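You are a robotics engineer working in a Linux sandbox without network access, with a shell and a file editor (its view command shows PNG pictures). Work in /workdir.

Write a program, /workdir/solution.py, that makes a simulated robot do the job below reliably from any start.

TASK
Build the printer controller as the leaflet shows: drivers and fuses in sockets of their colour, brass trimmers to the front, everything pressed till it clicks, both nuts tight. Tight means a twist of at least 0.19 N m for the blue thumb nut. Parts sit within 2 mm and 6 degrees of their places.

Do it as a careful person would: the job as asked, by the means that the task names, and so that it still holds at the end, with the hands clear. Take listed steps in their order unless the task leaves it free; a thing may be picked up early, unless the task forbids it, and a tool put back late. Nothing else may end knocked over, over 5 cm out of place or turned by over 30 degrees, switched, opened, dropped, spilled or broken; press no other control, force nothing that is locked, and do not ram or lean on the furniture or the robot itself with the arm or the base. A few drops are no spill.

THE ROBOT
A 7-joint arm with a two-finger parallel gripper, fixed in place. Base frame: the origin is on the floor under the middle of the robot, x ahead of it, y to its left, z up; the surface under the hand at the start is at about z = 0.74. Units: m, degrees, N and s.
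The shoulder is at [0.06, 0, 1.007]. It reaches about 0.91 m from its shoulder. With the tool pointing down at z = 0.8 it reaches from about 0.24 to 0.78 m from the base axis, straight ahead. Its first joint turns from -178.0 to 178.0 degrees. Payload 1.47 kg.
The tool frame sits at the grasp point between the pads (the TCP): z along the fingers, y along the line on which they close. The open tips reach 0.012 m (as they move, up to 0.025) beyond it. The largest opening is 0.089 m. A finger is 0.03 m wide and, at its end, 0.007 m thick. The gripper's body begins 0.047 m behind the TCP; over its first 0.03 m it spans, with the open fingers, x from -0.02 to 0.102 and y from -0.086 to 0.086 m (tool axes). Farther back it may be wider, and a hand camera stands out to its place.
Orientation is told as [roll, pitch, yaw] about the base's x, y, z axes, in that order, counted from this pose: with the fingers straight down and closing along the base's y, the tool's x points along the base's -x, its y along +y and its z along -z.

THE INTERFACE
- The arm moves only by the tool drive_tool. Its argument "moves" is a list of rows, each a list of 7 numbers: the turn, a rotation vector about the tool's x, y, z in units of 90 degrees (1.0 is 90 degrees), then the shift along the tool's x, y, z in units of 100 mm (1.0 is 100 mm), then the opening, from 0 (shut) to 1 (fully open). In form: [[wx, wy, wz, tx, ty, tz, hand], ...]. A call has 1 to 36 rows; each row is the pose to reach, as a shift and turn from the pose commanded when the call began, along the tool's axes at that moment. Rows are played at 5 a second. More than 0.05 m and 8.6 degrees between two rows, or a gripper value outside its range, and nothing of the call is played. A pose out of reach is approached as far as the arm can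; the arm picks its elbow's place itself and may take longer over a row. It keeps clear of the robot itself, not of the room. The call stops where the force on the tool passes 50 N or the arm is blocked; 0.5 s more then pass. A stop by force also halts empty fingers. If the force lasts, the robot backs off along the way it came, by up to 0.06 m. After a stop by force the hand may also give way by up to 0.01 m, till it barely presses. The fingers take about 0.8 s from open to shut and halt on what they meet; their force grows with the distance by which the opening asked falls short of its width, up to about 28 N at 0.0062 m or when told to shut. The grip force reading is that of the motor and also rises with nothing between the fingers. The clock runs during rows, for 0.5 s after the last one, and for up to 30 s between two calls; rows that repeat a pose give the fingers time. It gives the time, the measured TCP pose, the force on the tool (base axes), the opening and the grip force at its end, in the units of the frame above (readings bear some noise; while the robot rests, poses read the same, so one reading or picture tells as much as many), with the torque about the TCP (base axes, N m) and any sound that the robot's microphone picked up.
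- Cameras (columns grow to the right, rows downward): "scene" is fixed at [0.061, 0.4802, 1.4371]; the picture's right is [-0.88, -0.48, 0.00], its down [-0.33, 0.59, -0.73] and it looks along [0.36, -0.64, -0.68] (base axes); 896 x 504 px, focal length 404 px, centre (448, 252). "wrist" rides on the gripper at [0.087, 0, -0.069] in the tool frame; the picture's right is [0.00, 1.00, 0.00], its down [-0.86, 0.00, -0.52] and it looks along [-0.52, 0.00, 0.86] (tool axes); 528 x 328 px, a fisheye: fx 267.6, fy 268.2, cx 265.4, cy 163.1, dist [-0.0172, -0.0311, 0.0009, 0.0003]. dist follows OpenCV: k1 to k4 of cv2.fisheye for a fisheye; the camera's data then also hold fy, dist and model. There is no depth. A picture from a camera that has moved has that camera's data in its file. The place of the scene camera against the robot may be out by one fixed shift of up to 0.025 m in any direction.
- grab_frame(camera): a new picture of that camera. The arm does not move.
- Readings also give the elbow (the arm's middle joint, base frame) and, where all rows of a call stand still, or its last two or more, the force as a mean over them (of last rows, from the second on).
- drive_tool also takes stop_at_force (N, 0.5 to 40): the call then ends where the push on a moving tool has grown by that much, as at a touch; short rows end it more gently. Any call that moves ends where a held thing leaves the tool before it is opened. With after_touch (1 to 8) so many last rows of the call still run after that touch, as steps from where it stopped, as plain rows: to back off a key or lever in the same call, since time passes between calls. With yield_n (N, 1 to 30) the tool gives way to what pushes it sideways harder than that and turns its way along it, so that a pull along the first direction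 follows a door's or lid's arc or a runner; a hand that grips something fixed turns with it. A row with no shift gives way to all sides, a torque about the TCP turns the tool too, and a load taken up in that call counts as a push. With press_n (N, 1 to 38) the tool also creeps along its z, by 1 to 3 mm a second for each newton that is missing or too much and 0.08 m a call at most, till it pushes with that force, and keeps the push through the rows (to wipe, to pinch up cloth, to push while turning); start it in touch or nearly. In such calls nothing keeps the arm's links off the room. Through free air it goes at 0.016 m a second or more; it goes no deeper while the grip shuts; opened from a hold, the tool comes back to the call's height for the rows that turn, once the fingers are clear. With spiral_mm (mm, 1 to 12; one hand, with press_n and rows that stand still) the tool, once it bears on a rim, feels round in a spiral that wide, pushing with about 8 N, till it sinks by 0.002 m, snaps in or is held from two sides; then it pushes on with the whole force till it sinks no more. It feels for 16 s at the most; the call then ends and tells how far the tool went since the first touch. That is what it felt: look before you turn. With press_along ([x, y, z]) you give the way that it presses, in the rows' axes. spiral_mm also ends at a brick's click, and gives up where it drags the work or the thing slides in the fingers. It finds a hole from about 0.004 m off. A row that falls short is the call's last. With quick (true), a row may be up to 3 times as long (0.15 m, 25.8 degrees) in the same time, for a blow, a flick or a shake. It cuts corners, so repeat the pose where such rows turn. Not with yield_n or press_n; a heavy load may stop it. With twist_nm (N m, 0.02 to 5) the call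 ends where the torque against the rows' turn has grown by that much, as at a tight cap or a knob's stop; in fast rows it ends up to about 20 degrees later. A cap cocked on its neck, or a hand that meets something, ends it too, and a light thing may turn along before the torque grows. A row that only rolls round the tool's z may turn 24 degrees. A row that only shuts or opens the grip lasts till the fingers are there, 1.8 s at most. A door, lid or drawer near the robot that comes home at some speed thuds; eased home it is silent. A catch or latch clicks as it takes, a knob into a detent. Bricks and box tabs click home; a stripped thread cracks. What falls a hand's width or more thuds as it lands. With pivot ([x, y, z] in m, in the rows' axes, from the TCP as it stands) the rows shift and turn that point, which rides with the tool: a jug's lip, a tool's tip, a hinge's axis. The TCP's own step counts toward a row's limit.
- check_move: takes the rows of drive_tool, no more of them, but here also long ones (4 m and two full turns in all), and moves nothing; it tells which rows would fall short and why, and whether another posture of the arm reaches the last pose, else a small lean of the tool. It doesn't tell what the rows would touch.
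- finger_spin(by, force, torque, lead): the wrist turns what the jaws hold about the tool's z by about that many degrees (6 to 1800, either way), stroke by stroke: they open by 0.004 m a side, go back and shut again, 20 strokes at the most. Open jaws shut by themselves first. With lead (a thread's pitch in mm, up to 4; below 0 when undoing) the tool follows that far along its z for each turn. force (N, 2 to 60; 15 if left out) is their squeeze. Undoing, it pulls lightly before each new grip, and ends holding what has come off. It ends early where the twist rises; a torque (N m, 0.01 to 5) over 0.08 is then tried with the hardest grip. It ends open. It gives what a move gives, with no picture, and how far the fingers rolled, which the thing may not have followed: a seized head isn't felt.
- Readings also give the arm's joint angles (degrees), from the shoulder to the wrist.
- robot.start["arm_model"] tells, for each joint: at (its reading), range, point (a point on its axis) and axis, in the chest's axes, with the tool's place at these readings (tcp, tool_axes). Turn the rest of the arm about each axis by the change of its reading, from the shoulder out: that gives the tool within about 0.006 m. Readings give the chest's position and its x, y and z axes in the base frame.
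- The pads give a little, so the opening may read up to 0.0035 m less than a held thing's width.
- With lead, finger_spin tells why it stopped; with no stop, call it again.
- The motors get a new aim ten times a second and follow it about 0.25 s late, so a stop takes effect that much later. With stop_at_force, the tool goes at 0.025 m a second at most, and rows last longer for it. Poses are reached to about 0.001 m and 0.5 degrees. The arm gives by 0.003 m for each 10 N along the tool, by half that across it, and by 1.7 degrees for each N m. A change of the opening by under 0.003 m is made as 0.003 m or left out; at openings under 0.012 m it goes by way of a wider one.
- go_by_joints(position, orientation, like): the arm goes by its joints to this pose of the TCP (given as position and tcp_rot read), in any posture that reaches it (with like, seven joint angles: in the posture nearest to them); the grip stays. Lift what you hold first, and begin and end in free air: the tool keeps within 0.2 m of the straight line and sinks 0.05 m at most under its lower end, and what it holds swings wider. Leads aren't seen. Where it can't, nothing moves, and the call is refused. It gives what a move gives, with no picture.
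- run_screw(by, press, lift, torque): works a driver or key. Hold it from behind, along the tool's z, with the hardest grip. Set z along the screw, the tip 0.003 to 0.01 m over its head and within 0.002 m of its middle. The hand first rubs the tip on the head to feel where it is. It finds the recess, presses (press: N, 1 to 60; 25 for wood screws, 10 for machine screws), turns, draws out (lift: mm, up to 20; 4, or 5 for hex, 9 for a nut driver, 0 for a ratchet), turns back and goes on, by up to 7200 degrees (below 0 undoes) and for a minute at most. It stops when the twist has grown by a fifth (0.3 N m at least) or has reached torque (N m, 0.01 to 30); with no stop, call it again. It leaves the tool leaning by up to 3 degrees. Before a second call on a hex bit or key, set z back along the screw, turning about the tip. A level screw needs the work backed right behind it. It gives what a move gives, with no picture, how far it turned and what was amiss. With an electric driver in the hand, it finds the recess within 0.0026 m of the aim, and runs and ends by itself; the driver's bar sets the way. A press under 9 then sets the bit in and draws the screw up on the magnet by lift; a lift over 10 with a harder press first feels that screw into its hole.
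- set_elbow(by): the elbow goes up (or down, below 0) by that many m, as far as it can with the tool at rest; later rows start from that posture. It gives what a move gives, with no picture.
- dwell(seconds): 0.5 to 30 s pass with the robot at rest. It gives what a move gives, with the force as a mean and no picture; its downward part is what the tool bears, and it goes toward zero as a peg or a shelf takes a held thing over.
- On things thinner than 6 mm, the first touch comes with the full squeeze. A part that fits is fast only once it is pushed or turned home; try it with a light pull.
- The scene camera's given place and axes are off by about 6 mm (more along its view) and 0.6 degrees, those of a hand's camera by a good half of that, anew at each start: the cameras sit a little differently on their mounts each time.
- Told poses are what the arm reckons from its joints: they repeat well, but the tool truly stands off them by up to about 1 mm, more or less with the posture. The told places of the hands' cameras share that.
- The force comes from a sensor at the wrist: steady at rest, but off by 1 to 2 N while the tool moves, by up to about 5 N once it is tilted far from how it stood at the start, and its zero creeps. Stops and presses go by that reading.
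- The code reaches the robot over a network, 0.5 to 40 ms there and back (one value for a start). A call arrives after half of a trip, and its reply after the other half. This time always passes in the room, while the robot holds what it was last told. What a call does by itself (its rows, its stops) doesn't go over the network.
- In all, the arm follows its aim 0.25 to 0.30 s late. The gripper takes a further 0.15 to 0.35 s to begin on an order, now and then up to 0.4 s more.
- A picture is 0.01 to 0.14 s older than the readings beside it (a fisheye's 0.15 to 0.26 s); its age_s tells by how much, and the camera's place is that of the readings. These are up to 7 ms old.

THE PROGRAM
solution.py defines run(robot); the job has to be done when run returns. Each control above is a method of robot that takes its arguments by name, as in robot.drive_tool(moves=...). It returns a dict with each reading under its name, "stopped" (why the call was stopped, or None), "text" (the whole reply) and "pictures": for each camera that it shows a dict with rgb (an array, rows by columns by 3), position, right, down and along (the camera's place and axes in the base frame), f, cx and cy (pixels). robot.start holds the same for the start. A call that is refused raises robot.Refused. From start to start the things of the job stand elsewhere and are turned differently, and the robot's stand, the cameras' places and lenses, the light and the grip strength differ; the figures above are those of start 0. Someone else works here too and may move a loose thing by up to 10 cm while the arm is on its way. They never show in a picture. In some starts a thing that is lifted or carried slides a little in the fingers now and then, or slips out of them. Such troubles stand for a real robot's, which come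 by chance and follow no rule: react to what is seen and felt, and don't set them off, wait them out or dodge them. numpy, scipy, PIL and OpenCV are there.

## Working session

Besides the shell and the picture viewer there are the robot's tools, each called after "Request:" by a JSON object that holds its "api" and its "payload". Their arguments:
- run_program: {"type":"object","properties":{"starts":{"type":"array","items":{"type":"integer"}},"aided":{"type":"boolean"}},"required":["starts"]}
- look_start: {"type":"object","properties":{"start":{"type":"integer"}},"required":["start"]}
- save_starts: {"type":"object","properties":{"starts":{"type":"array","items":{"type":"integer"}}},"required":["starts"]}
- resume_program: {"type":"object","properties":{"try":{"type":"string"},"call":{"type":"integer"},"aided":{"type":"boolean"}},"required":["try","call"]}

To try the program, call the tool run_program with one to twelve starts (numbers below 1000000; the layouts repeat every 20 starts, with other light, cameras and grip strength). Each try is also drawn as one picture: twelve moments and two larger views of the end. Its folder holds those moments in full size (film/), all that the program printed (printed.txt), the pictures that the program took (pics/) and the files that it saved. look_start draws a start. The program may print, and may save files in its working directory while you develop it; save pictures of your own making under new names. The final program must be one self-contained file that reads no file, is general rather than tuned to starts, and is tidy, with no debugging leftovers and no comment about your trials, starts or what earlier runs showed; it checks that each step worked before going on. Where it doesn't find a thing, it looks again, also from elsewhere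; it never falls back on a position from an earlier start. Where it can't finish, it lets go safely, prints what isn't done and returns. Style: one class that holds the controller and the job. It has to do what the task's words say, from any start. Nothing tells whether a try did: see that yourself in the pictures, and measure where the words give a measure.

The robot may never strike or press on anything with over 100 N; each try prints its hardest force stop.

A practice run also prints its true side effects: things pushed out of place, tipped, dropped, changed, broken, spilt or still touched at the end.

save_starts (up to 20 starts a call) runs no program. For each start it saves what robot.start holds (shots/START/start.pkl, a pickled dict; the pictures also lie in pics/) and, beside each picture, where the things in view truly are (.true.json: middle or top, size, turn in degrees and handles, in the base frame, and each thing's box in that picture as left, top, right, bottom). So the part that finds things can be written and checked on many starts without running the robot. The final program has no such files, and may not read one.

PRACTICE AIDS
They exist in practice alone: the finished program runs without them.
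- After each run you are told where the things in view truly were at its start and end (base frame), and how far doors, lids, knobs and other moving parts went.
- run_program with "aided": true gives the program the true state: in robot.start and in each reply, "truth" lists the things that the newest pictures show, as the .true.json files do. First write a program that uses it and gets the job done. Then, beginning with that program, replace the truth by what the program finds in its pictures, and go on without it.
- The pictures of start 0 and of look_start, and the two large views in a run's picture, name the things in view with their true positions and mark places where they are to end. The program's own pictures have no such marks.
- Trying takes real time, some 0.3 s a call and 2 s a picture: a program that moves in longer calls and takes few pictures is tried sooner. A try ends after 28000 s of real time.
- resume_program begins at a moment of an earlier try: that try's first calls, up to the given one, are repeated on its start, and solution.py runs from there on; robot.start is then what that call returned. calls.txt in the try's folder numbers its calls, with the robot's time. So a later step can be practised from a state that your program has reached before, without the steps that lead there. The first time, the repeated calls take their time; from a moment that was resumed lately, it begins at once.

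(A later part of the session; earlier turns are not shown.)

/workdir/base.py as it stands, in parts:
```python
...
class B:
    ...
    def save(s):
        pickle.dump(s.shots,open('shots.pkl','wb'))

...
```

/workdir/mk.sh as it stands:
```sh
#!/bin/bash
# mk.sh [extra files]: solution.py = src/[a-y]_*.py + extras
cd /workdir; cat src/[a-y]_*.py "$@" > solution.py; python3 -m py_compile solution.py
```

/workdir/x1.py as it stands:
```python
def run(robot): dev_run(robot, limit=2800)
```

```bash
cd /workdir && ls runs/045_start220/pics | grep png | tr '\n' ' ' | head -c 2500; echo; awk '$2>700 && $2<1300' runs/045_start220/calls.txt | awk '{printf "%s:%s:%s ", $1, $2, substr($4,1,5)}' | head -c 9000; cat runs/045_start220/pics/$(ls runs/045_start220/pics | grep json | sed -n 100p)
```

```text
000_scene.png 000_wrist.png 007_wrist.png 013_wrist.png 020_wrist.png 026_wrist.png 031_wrist.png 037_wrist.png 043_wrist.png 048_wrist.png 054_wrist.png 062_wrist.png 068_wrist.png 073_wrist.png 079_wrist.png 084_wrist.png 090_wrist.png 095_wrist.png 1007_wrist.png 101_wrist.png 1022_wrist.png 1026_wrist.png 1031_wrist.png 1035_wrist.png 1039_wrist.png 1044_wrist.png 1050_wrist.png 1055_wrist.png 1061_wrist.png 1067_wrist.png 106_wrist.png 1072_wrist.png 1077_wrist.png 1082_wrist.png 1088_wrist.png 1093_wrist.png 1098_wrist.png 1103_wrist.png 1108_wrist.png 1113_wrist.png 1118_wrist.png 1123_wrist.png 1129_wrist.png 112_wrist.png 1134_wrist.png 1143_wrist.png 1148_wrist.png 1155_wrist.png 1161_wrist.png 1177_wrist.png 117_wrist.png 1182_wrist.png 1188_wrist.png 1194_wrist.png 1200_wrist.png 1214_wrist.png 1235_wrist.png 123_wrist.png 1241_wrist.png 1247_wrist.png 1253_wrist.png 1259_wrist.png 1267_wrist.png 1289_wrist.png 1294_wrist.png 1300_wrist.png 1305_wrist.png 130_wrist.png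 1313_wrist.png 1331_wrist.png 1335_wrist.png 1339_wrist.png 1343_wrist.png 1347_wrist.png 1352_wrist.png 1358_wrist.png 135_wrist.png 1363_wrist.png 1369_wrist.png 1376_wrist.png 1381_wrist.png 1386_wrist.png 1391_wrist.png 1396_wrist.png 1401_wrist.png 1406_wrist.png 1411_wrist.png 1416_wrist.png 1421_wrist.png 1426_wrist.png 1431_wrist.png 1437_wrist.png 1442_wrist.png 1451_wrist.png 1456_wrist.png 1461_wrist.png 1468_wrist.png 146_wrist.png 1474_wrist.png 1479_wrist.png 1487_wrist.png 1502_wrist.png 1506_wrist.png 1510_wrist.png 1514_wrist.png 1518_wrist.png 1525_wrist.png 152_wrist.png 1531_wrist.png 1536_wrist.png 1541_wrist.png 1552_wrist.png 1556_wrist.png 1560_wrist.png 1564_wrist.png 1568_wrist.png 1573_wrist.png 1579_wrist.png 1584_wrist.png 1590_wrist.png 1596_wrist.png 159_wrist.png 1601_wrist.png 1606_wrist.png 1612_wrist.png 1617_wrist.png 1622_wrist.png 1627_wrist.png 1632_wrist.png 1637_wrist.png 1642_wrist.png 1647_wrist.png 1652_wrist.png 1658_wrist.png 1663_wrist.png 166_wrist.png 1672_wrist.png 1677_wrist.png 1682_wrist.png 1688_wrist.png 1694_wrist.png 1699_wrist.png 1718_wrist.png 1723_wrist.png 1729_wrist.png 1735_wrist.png 1741_wrist.png 1750_wrist.png 1779_wrist.png 1788_wrist.png 1794_wrist.png 1800_wrist.png 1806_wrist.png 180_wrist.png 1814_wrist.png 1835_wrist.png 1840_wrist.png 1846_wrist.png 1854_wrist.png 1860_wrist.png 1878_wrist.png 1882_wrist.png 1886_wrist.png 1890_wrist.png 1894_wrist.png 1901_wrist.png 1906_wrist.png 1911_wrist.png 1916_wrist
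539:704.4:drive 540:705.7:drive 541:707.1:dwell 542:707.1:grab_ 543:708.7:check 544:708.7:check 545:711.3:drive 546:712.6:dwell 547:712.7:grab_ 548:713.6:drive 549:715.0:dwell 550:715.7:drive 551:717.1:dwell 552:720.0:drive 553:721.4:dwell 554:723.1:drive 555:724.7:drive 556:724.8:check 557:727.9:drive 558:729.3:dwell 559:729.3:grab_ 560:730.9:drive 561:732.2:dwell 562:736.6:drive 563:738.4:drive 564:740.1:drive 565:741.9:drive 566:743.7:drive 567:745.2:drive 568:746.6:drive 569:746.7:check 570:752.2:drive 571:754.2:drive 572:755.5:dwell 573:756.3:drive 574:757.6:dwell 575:758.5:drive 576:759.9:dwell 577:763.0:drive 578:764.8:drive 579:766.6:drive 580:767.9:drive 581:773.3:check 582:773.4:check 583:775.3:drive 584:776.6:dwell 585:776.7:grab_ 586:776.8:check 587:776.8:check 588:781.8:drive 589:783.2:drive 590:784.5:dwell 591:784.5:grab_ 592:786.1:check 593:786.1:check 594:791.5:drive 595:792.9:dwell 596:792.9:grab_ 597:793.9:drive 598:795.2:dwell 599:796.0:drive 600:797.3:dwell 601:800.5:drive 602:801.8:dwell 603:803.6:drive 604:805.1:drive 605:805.2:check 606:808.1:drive 607:809.5:dwell 608:809.5:grab_ 609:811.1:drive 610:812.4:dwell 611:816.3:drive 612:818.1:drive 613:819.8:drive 614:821.6:drive 615:823.4:drive 616:824.7:drive 617:826.1:drive 618:826.1:check 619:827.3:drive 620:828.6:dwell 621:829.4:drive 622:830.7:dwell 623:831.5:drive 624:832.8:dwell 625:836.2:drive 626:837.9:drive 627:839.7:drive 628:841.1:drive 629:841.1:check 630:841.2:check 631:843.3:drive 632:844.7:dwell 633:844.7:grab_ 634:844.7:check 635:844.8:check 636:848.1:drive 637:849.5:dwell 638:849.5:grab_ 639:849.6:check 640:851.1:drive 641:853.3:go_by 642:854.7:dwell 643:854.7:check 644:854.7:check 645:857.5:drive 646:858.8:dwell 647:858.9:grab_ 648:858.9:check 649:859.0:check 650:861.7:drive 651:863.1:dwell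 652:863.1:grab_ 653:863.1:check 654:863.2:check 655:866.6:drive 656:867.9:dwell 657:867.9:grab_ 658:870.1:check 659:870.1:check 660:875.3:drive 661:876.8:drive 662:878.2:dwell 663:878.2:grab_ 664:878.3:check 665:878.3:check 666:879.6:drive 667:881.0:dwell 668:881.0:grab_ 669:881.7:check 670:881.7:check 671:886.7:drive 672:887.9:drive 673:889.2:dwell 674:889.2:grab_ 675:889.3:check 676:889.4:check 677:893.3:drive 678:894.7:dwell 679:894.7:grab_ 680:894.8:check 681:894.9:check 682:899.8:drive 683:903.0:drive 684:904.3:dwell 685:904.4:grab_ 686:904.5:check 687:904.5:check 688:909.5:drive 689:914.5:drive 690:915.8:dwell 691:915.8:grab_ 692:920.5:check 693:920.5:check 694:923.1:drive 695:924.4:dwell 696:924.4:grab_ 697:924.5:check 698:924.6:check 699:929.6:drive 700:932.7:drive 701:934.1:dwell 702:934.1:grab_ 703:935.1:check 704:935.2:check 705:939.1:drive 706:940.5:dwell 707:940.5:grab_ 708:941.5:drive 709:942.8:dwell 710:943.6:drive 711:944.9:dwell 712:947.9:drive 713:949.2:dwell 714:950.8:drive 715:952.4:drive 716:952.4:check 717:957.5:drive 718:958.9:dwell 719:958.9:grab_ 720:960.3:drive 721:961.7:dwell 722:962.4:drive 723:963.8:dwell 724:964.5:drive 725:965.9:dwell 726:969.6:drive 727:971.4:drive 728:973.1:drive 729:974.9:drive 730:976.5:drive 731:977.8:drive 732:977.9:check 733:979.6:drive 734:981.8:go_by 735:983.1:dwell 736:983.2:check 737:984.9:drive 738:986.3:dwell 739:987.2:drive 740:988.5:dwell 741:991.2:drive 742:993.0:drive 743:994.8:drive 744:996.5:drive 745:998.3:drive 746:999.7:drive 747:1001.0:dwell 748:1002.2:drive 749:1003.5:drive 750:1003.6:check 751:1009.5:drive 752:1012.7:drive 753:1014.0:dwell 754:1014.1:grab_ 755:1014.2:check 756:1017.6:drive 757:1018.9:dwell 758:1018.9:grab_ 759:1019.1:check 760:1021.8:drive 761:1023.2:dwell 762:1023.2:grab_ 763:1023.3:check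 764:1026.1:drive 765:1027.4:dwell 766:1027.5:grab_ 767:1027.6:check 768:1031.5:drive 769:1032.9:dwell 770:1032.9:grab_ 771:1039.9:check 772:1039.9:check 773:1045.7:drive 774:1049.6:drive 775:1050.9:dwell 776:1051.0:grab_ 777:1054.0:drive 778:1055.4:dwell 779:1056.9:drive 780:1058.5:drive 781:1059.6:check 782:1059.7:check 783:1059.7:check 784:1064.5:drive 785:1065.8:dwell 786:1067.2:drive 787:1068.4:check 788:1068.4:check 789:1068.5:check 790:1071.0:drive 791:1072.4:drive 792:1073.5:check 793:1073.6:check 794:1073.6:check 795:1076.2:drive 796:1077.2:drive 797:1078.8:drive 798:1080.1:drive 799:1080.2:check 800:1082.7:drive 801:1084.0:dwell 802:1084.1:grab_ 803:1084.2:check 804:1087.6:drive 805:1088.9:dwell 806:1089.0:grab_ 807:1089.1:check 808:1091.8:drive 809:1093.2:dwell 810:1093.2:grab_ 811:1093.3:check 812:1096.1:drive 813:1097.4:dwell 814:1097.5:grab_ 815:1097.6:check 816:1101.6:drive 817:1102.9:dwell 818:1102.9:grab_ 819:1103.4:check 820:1103.4:check 821:1105.4:drive 822:1106.7:dwell 823:1106.8:grab_ 824:1106.9:check 825:1106.9:check 826:1111.9:drive 827:1115.1:drive 828:1116.4:dwell 829:1116.4:grab_ 830:1116.5:check 831:1116.6:check 832:1120.5:drive 833:1121.9:dwell 834:1121.9:grab_ 835:1122.0:check 836:1122.1:check 837:1127.1:drive 838:1128.4:drive 839:1129.8:dwell 840:1129.8:grab_ 841:1139.5:check 842:1139.5:check 843:1144.5:drive 844:1147.5:drive 845:1148.8:dwell 846:1148.8:grab_ 847:1148.9:check 848:1148.9:check 849:1150.7:drive 850:1152.0:dwell 851:1152.1:grab_ 852:1152.1:check 853:1152.2:check 854:1153.9:drive 855:1155.3:dwell 856:1155.3:grab_ 857:1155.4:check 858:1155.4:check 859:1157.2:drive 860:1158.5:dwell 861:1158.5:grab_ 862:1158.6:check 863:1158.6:check 864:1160.4:drive 865:1161.7:dwell 866:1161.8:grab_ 867:1161.8:check 868:1161.9:check 869:1163.6:drive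 870:1165.0:dwell 871:1165.0:grab_ 872:1165.1:check 873:1165.1:check 874:1166.9:drive 875:1168.2:dwell 876:1168.2:grab_ 877:1168.3:check 878:1168.3:check 879:1170.1:drive 880:1171.4:dwell 881:1171.5:grab_ 882:1171.5:check 883:1171.6:check 884:1173.5:drive 885:1174.9:dwell 886:1174.9:grab_ 887:1175.0:check 888:1175.0:check 889:1176.9:drive 890:1178.2:dwell 891:1178.3:grab_ 892:1178.3:check 893:1178.4:check 894:1180.2:drive 895:1181.6:dwell 896:1181.6:grab_ 897:1181.7:check 898:1181.7:check 899:1184.7:drive 900:1186.0:dwell 901:1186.0:grab_ 902:1186.1:check 903:1186.1:check 904:1186.2:check 905:1188.7:drive 906:1190.1:dwell 907:1190.1:grab_ 908:1190.2:check 909:1190.2:check 910:1192.6:drive 911:1193.9:dwell 912:1193.9:grab_ 913:1194.0:check 914:1196.1:drive 915:1198.6:go_by 916:1199.9:dwell 917:1200.0:check 918:1200.0:check 919:1202.4:drive 920:1203.7:dwell 921:1203.8:grab_ 922:1215.6:check 923:1215.7:check 924:1219.4:drive 925:1220.8:dwell 926:1220.8:grab_ 927:1220.9:check 928:1221.0:check 929:1224.9:drive 930:1226.2:dwell 931:1226.3:grab_ 932:1227.5:check 933:1227.5:check 934:1229.5:drive 935:1230.8:dwell 936:1230.9:grab_ 937:1231.9:drive 938:1233.2:dwell 939:1234.0:drive 940:1235.3:dwell 941:1238.3:drive 942:1239.6:dwell 943:1241.4:drive 944:1242.9:drive 945:1243.0:check 946:1246.2:drive 947:1247.5:dwell 948:1247.5:grab_ 949:1248.8:drive 950:1250.1:dwell 951:1250.9:drive 952:1252.2:dwell 953:1253.0:drive 954:1254.3:dwell 955:1257.5:drive 956:1258.9:dwell 957:1260.0:drive 958:1261.4:drive 959:1261.4:check 960:1266.4:drive 961:1269.6:drive 962:1270.9:dwell 963:1270.9:grab_ 964:1271.1:check 965:1274.4:drive 966:1275.8:dwell 967:1275.8:grab_ 968:1275.9:check 969:1278.7:drive 970:1280.0:dwell 971:1280.1:grab_ 972:1280.2:check 973:1283.0:drive 974:1284.3:dwell 975:1284.3:grab_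 976:1284.5:check 977:1288.4:drive 978:1289.8:dwell 979:1289.8:grab_ 980:1290.2:check 981:1290.3:check 982:1292.3:drive 983:1293.6:dwell 984:1293.6:grab_ 985:1293.8:check 986:1293.8:check 987:1298.8:drive {"position": [0.4793, 0.1283, 0.8618], "right": [0.9998, 0.0199, -0.0054], "down": [0.0198, -0.8569, 0.5152], "along": [0.0056, -0.5151, -0.8571], "f": 267.6, "cx": 265.4, "cy": 163.1, "fy": 268.2, "dist": [-0.0172, -0.0311, 0.0009, 0.0003], "model": "fisheye", "age_s": 0.195}
```

```bash
cd /workdir && cat > sheet.py <<'E'
import sys, glob
from PIL import Image, ImageDraw
d, out, cols = sys.argv[1], sys.argv[2], int(sys.argv[3])
ims = []
for n in sys.argv[4:]:
    im = Image.open(f'{d}/pics/{int(n):03d}_wrist.png').convert('RGB'); ImageDraw.Draw(im).text((4, 4), n, fill='yellow'); ims.append(im)
w, h = ims[0].size
S = Image.new('RGB', (w * cols, h * -(-len(ims) // cols)))
for i, im in enumerate(ims): S.paste(im, (i % cols * w, i // cols * h))
S.save(out)
E
ls runs/045_start220/pics | grep png | sed 's/_.*//' | sort -n | awk '$1>600 && $1<1000' | tr '\n' ' '
```

```text
608 635 641 646 659 685 690 699 704 709 715 720 727 732 738 744 749 756 761 773 809 813 817 821 825 832 858 862 866 871 875 880 886 891 897 903 908 914 919 924 929 934 939 944 949 954 959 965 970 979 985 990 995 
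```

```bash
cd /workdir && python3 sheet.py runs/045_start220 s1.png 3 635 641 646 659 685 690 699 704 709 715 720 727 && python3 sheet.py runs/045_start220 s2.png 3 749 756 761 773 809 813 817 821 825 832 858 862
```

```text
(no output)
```

View /workdir/s1.png

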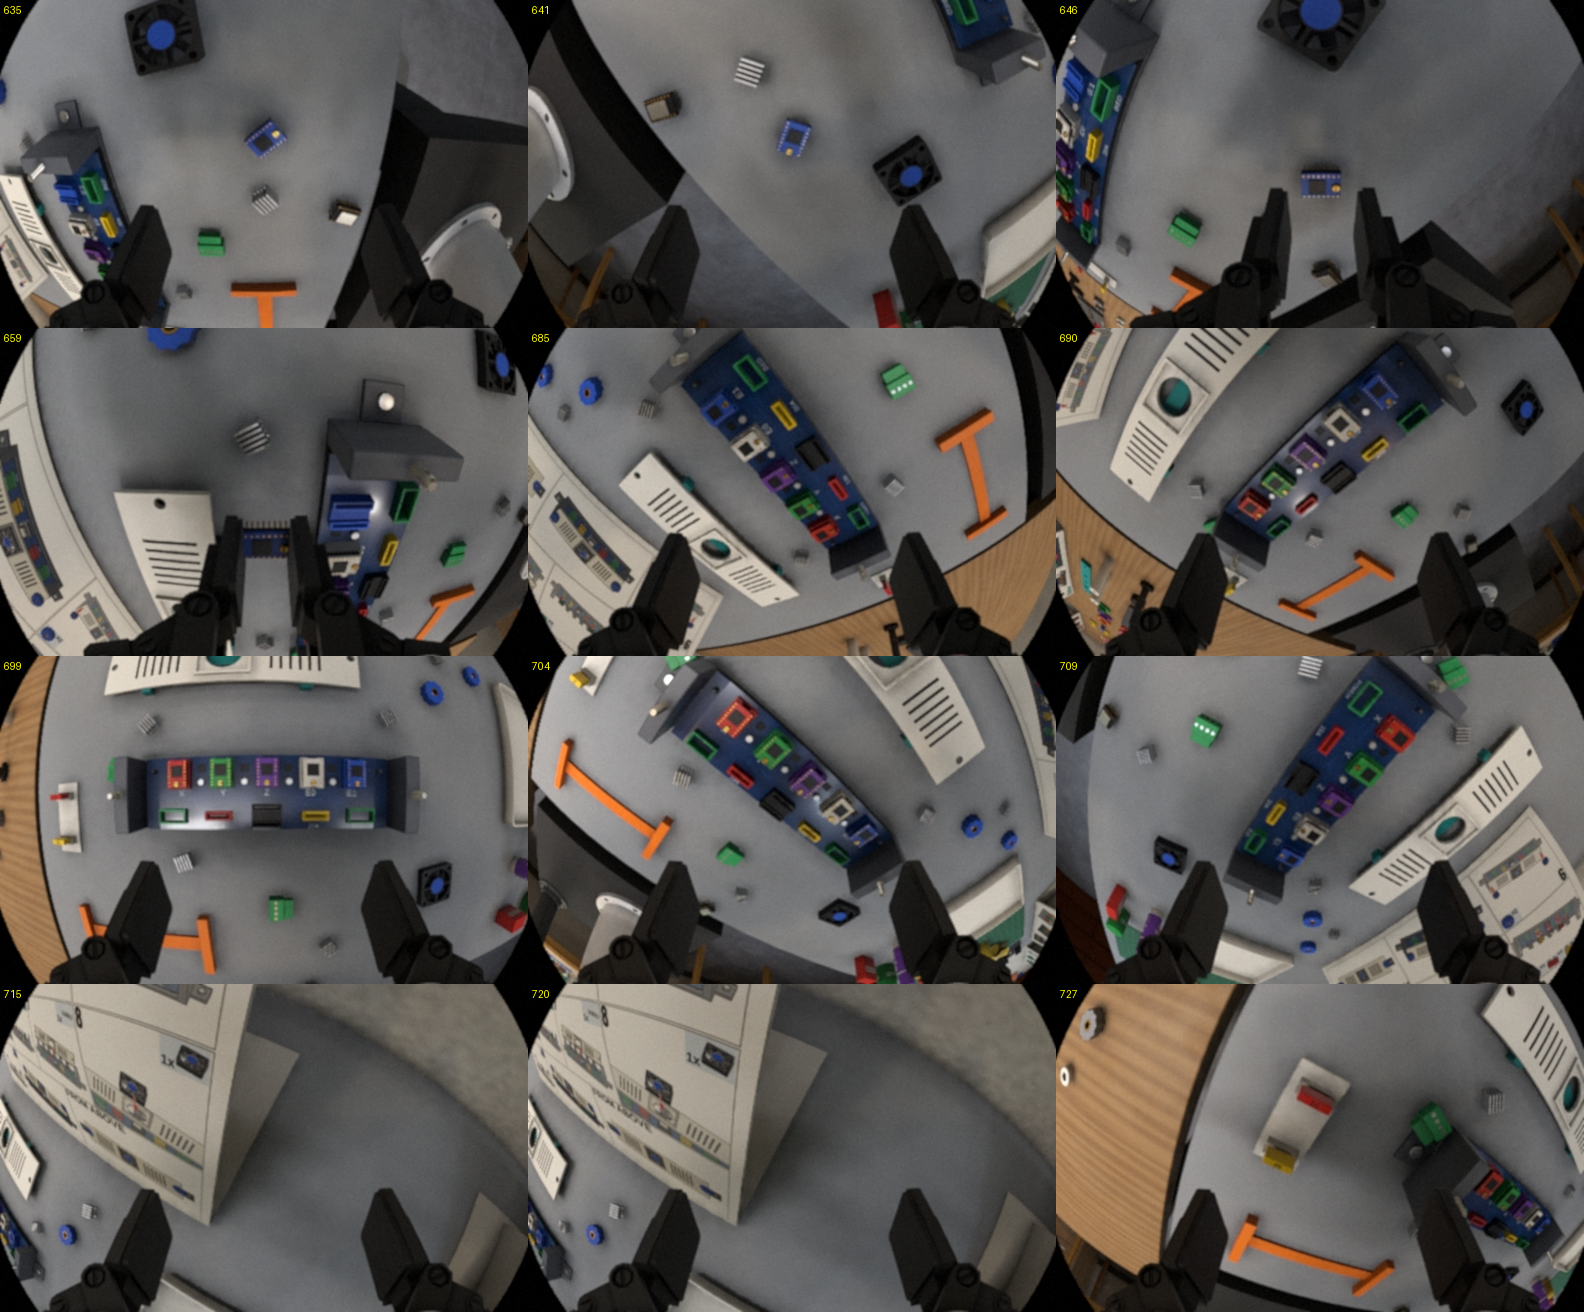

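View /workdir/s2.png

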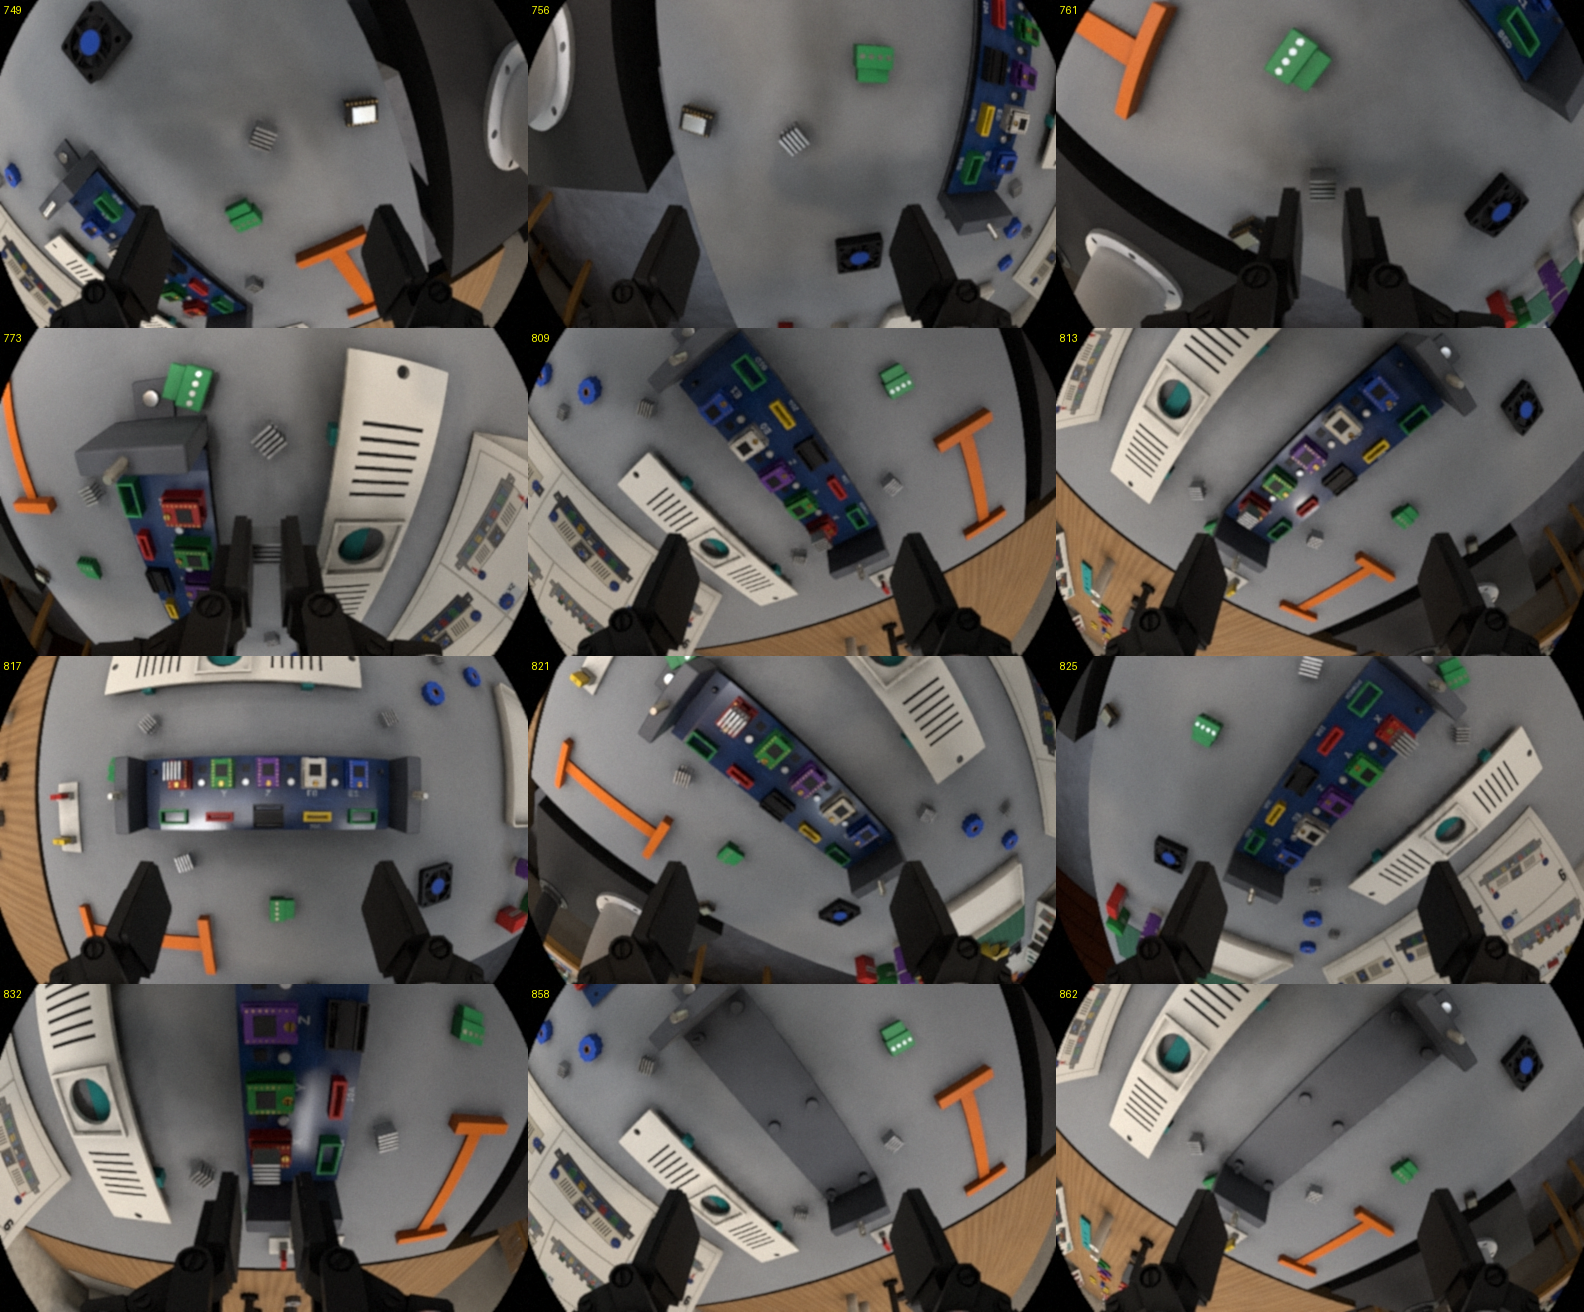

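```bash
cd /workdir && echo 'def run(robot): dev_run(robot, limit=900, until=7)' > x1.py; ./mk.sh src/z_dev.py x1.py; cat src/c_parts.py
```

```text
# ---------------------------------------------------------------- the kit (mm; x right, y back, z up from the foot)

SIDES = (-1, 1)
DRIVER_COLOURS = ("red", "green", "purple", "white", "blue")
DRIVER_X = (-68.2, -34.1, 0, 34.1, 68.2)
BACK_ROW, FRONT_ROW = 14.5, -17.8
FUSE_X = {"red": -37.5, "yellow": 37.5}
HEADER_X = (-74.5, 74.5)
STUD_X = (-108.6, 108.6)
SLOT_Y = 22
STAND, HOLDER_PLATE = 12 * MM, 4 * MM
NUT_PITCH, NUT_TWIST = 1.4, 0.25


def base_solids():
    solids = [block("slate", 205.2, 57.2, (0, 4.1))]
    for s in SIDES:
        solids += [block("slate", (s * 102.6, s * 114.8), 57.2, (0, 43)),
                   block("slate", (s * 114.8, s * 136.6), 24, (0, 4)),
                   rod("steel", (s * 127.4, 0), 8.7, (4, 5.8)),
                   rod("steel", (s * 108.6, 0), 4.8, (43, 58)),
                   rod("slate", (s * 92, 18), 4.5, (10, 16))]
    return solids + [rod("slate", (x, s * 18), 9.5, (4.1, 10)) for x in (-92, 0, 92) for s in SIDES]


def socket_solids(paint, x, y, crosswise=False):
    def bar(paint, offset, width, length, z):
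        if crosswise:
            return block(paint, about(x, length), about(y + offset, width), z)
        return block(paint, about(x + offset, width), about(y, length), z)

    return ([bar(paint, 0, 7.6, 22.85, (1.6, 7.3))] + [bar(paint, s * 6.35, 5.1, 22.85, (1.6, 9.9)) for s in SIDES]
            + [bar("dark " + paint, s * 6.35, 2.4, 20.5, mark(9.9)) for s in SIDES])


def board_solids():
    solids = [block("navy", 200, 58, (0, 1.6))] + [rod("black", (s * 91.6, 18), 4.4, mark(1.6)) for s in SIDES]
    for paint, x in zip(DRIVER_COLOURS, DRIVER_X):
        solids += socket_solids(paint, x, BACK_ROW)
    for x in (-51.2, -17.1, 17.1, 51.2):
        solids += [block("black", about(x, 5.6), about(19, 5.6), (1.6, 2.9)), rod("steel", (x, 8.1), 5.2, (1.6, 6))]
    for paint, x in FUSE_X.items():
        solids += [block(paint, about(x, 21.3), about(FRONT_ROW, 7.1), (1.6, 8.7)),
                   block("dark " + paint, about(x, 18.4), about(FRONT_ROW, 2.8), mark(8.7))]
    for x in HEADER_X:
        solids += frame("pine", (x, FRONT_ROW), (22.5, 11.4), 1.3, (1.6, 9.6))
    return solids + socket_solids("black", 0, FRONT_ROW, crosswise=True)


def cover_solids():
    solids = [block("white", 230, 58.2, (0, 3.9)), rod("teal", (0, 0), 31.8, mark(3.9))]
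    solids += frame("white", (0, 0), (47.2, 47.2), 2.4, (3.9, 7.5))
    for s in SIDES:
        solids.append(rod("steel", (s * 108.5, 0), 7.2, mark(3.9)))
        solids += [block("black", about(s * (39 + 8 * i), 1.8), 36.2, mark(3.9)) for i in range(6)]
    return solids


def module_solids(paint):
    solids = [block(paint, 15.2, 20.3, (8.6, 10.1))]
    for s in SIDES:
        solids.append(block("black", about(s * 6.35, 2.5), 20.3, (6, 8.6)))
        for y in (np.arange(8) - 3.5) * 2.54:
            solids += [block("brass", about(s * 6.35, 0.7), about(y, 0.7), (0, 6)),
                       block("brass", about(s * 6.35, 1.2), about(y, 1.2), mark(10.1))]
    return solids


def driver_solids(paint):
    return module_solids(paint) + [block("black", 9, about(2, 9), (10.1, 11.1)),
                                   rod("brass", (0, -7.8), 4.3, (10.1, 11.7))]


def radio_solids():
    return module_solids("black") + [block("steel", 9.8, 13.7, (10.1, 12.8))]


def sink_solids():
    return ([block("metal", 13, 13, (0, 2.4)), block("dark metal", 13, 13, mark(2.4))]
            + [block("metal", about(i * 2.975, 1.1), 13, (2.42, 11.6)) for i in range(-2, 3)])


def fuse_solids(paint):
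    return ([block(paint, 18.8, 5, (7, 19))] + [block("steel", about(s * 4.6, 5.2), 0.8, (0, 7)) for s in SIDES]
            + [block("dark " + paint, about(s * 1.3, 1.8), 3, mark(19)) for s in SIDES])


def terminal_solids():
    solids = [block("green", 21, 11, (8, 21)), block("green", 18, 7, (0, 8))]
    for x in (np.arange(4) - 1.5) * 5.05:
        solids += [rod("steel", (15, x), 3.1, span, axis=1) for span in ((-5.52, -5.5), mark(5.5))]
        solids.append(block("black", about(x, 3), 3.8, mark(21)))
    return solids


def fan_solids():
    corners = [(18, -20), (20, -18), (20, 18), (18, 20), (-18, 20), (-20, 18), (-20, -18), (-18, -20)]
    solids = [prism("black", corners, 0, 10)]
    for hub, face, top in (("blue", 10, 10.03), ("black", -0.02, -0.05)):
        solids += [rod("dark black", (0, 0), 36, mark(face)), rod(hub, (0, 0), 16.4, mark(top))]
        solids += [rod("slate", (x * 15.6, y * 15.6), 4.4, mark(face)) for x in SIDES for y in SIDES]
    return solids


def nut_solids():
    return [rod("blue", (0, 0), 24.5, (0, 12)), rod("brass", (0, 0), 9.4, mark(12)),
            rod("black", (0, 0), 6.3, mark(12.03))]


def holder_solids():
    solids = [block("ivory", 31.2, 71.8, (0, 4))]
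    for s in SIDES:
        solids += [block("ivory", 22, about(s * SLOT_Y, 7.5), (4, 12)),
                   block("dark ivory", 17, about(s * SLOT_Y, 3), mark(12))]
    return solids


def kind(name, solids, period, tips, entry, rests=(Z,), falls=(-Z, X, Y), shank=12.5, stand=0):
    """A kind of part. It looks the same after a turn by period. rests are the axes that may point up as it lies
    ready, falls those that may after a mishap. The fingertips reach down to the height tips on it, or to shank
    when it is taken lying. It meets its place at entry over its seat. Upright, it waits at the height stand."""
    model = build(solids)
    low, high = model.points.min(0), model.points.max(0)

    def lying(ups):
        return [(shift(0, 0, stand * MM), period) if up is Z else (resting(model, up), period if up[2] == -1 else 360)
                for up in ups]

    return Record(name=name, model=model, paint=solids[0].paint, size=high - low, middle=(low + high) / 2,
                  radius=np.linalg.norm(high - low) / 2, period=period, rests=lying(rests), falls=lying(falls),
                  tips=tips * MM, entry=entry * MM, shank=shank * MM, stand=stand * MM, large=high[0] - low[0] > 0.1)


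BASE = build(base_solids())
HOLDER = kind("fuse holder", holder_solids(), 180, 0, 0)
BOARD = kind("board", board_solids(), 360, 2.2, 5, stand=12)
COVER = kind("cover", cover_solids(), 180, -4, 15, stand=12)
DRIVERS = [kind(paint + " driver", driver_solids(paint), 360, 5.6, 6, falls=(-Z, X, -X, Y, -Y))
           for paint in DRIVER_COLOURS]
SINK = kind("heat sink", sink_solids(), 180, 3, 2)
FUSES = [kind(paint + " fuse", fuse_solids(paint), 180, 10, 5, (Z, Y), (Y + 0.4 * Z, Y - 0.4 * Z, -Z, X), stand=5)
         for paint in FUSE_X]
RADIO = kind("radio module", radio_solids(), 180, 5.6, 6)
TERMINAL = kind("terminal block", terminal_solids(), 180, 11, 7, (Z, Y), (-Z, X), shank=16.3)
FAN = kind("fan", fan_solids(), 90, 5, 4)
NUT = kind("thumb nut", nut_solids(), 30, 3, 7)
SMALL_PARTS = [*DRIVERS, SINK, *FUSES, RADIO, TERMINAL, FAN, NUT]


def leaflet():
    """The steps in their order: a part and its seat on the base."""
    def on_board(x, y, z):
        return shift(x * MM, y * MM, (11 + z) * MM)

    return [(BOARD, on_board(0, 0, 0)),
            *((driver, on_board(x, BACK_ROW, 4.2)) for driver, x in zip(DRIVERS, DRIVER_X)),
            *((SINK, on_board(x, BACK_ROW + 2, 15.4)) for x in DRIVER_X),
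            *((fuse, on_board(x, FRONT_ROW, 4.2)) for fuse, x in zip(FUSES, FUSE_X.values())),
            (RADIO, on_board(0, FRONT_ROW, 4.2) @ turn(Z, 90)),
            *((TERMINAL, on_board(x, FRONT_ROW, 2.6)) for x in HEADER_X),
            (COVER, shift(0, 0, 43.8 * MM)),
            (FAN, shift(0, 0, 48 * MM)),
            *((NUT, shift(x * MM, 0, 48 * MM)) for x in STUD_X)]
```

Request:
{"api": "run_program", "payload": {"starts": [220], "aided": true}}

```text
start 220: the program ran to its end; ended at 1071 s after 777 calls; force stops 0; side effects: none; picture: runs/046_start220/film.png
truly, at the start (base frame, m): controller cover middle [0.545, 0.011, 0.756], turned -92.0 degrees; controller board middle [0.279, 0.102, 0.757], turned -88.0 degrees; red stepper driver middle [0.311, -0.287, 0.746], turned -70.0 degrees; green stepper driver middle [0.274, -0.049, 0.746], turned -100.0 degrees; purple stepper driver middle [0.239, -0.215, 0.746], turned 168.0 degrees; white stepper driver middle [0.336, -0.143, 0.746], turned -100.0 degrees; blue stepper driver middle [0.279, -0.13, 0.746], turned -49.0 degrees; small heat sink middle [0.49, -0.131, 0.746], turned 117.0 degrees; small heat sink middle [0.574, -0.206, 0.746], turned 21.0 degrees; small heat sink middle [0.484, 0.078, 0.746], turned -46.0 degrees; small heat sink middle [0.279, -0.083, 0.746], turned 38.0 degrees; small heat sink middle [0.365, 0.045, 0.746], turned -71.0 degrees; radio module middle [0.221, -0.07, 0.747], turned -20.0 degrees; red fuse middle [0.425, 0.18, 0.755], turned -90.0 degrees; yellow fuse middle [0.381, 0.18, 0.755], turned -90.0 degrees; green terminal block middle [0.444, 0.108, 0.747], turned 69.0 degrees
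truly, at the end (base frame, m): controller cover middle [0.545, 0.011, 0.756], turned -92.0 degrees; controller board middle [0.423, -0.025, 0.756], turned -90.0 degrees; red stepper driver middle [0.437, 0.043, 0.761], turned -90.0 degrees; green stepper driver middle [0.437, 0.009, 0.761], turned -90.0 degrees; purple stepper driver middle [0.438, -0.025, 0.761], turned -89.0 degrees; white stepper driver middle [0.438, -0.059, 0.761], turned -90.0 degrees; blue stepper driver middle [0.438, -0.093, 0.761], turned -90.0 degrees; small heat sink middle [0.439, 0.043, 0.773], turned -90.0 degrees; small heat sink middle [0.484, 0.078, 0.746], turned -46.0 degrees; small heat sink middle [0.273, -0.081, 0.746], turned 46.0 degrees; small heat sink middle [0.365, 0.045, 0.746], turned -71.0 degrees; radio module middle [0.221, -0.07, 0.747], turned -20.0 degrees; red fuse middle [0.425, 0.18, 0.755], turned -90.0 degrees; yellow fuse middle [0.381, 0.18, 0.755], turned -90.0 degrees; green terminal block middle [0.444, 0.108, 0.747], turned 69.0 degrees; green terminal block middle [0.323, -0.037, 0.745], turned -179.0 degrees
red driver: it slipped out of the fingers
```

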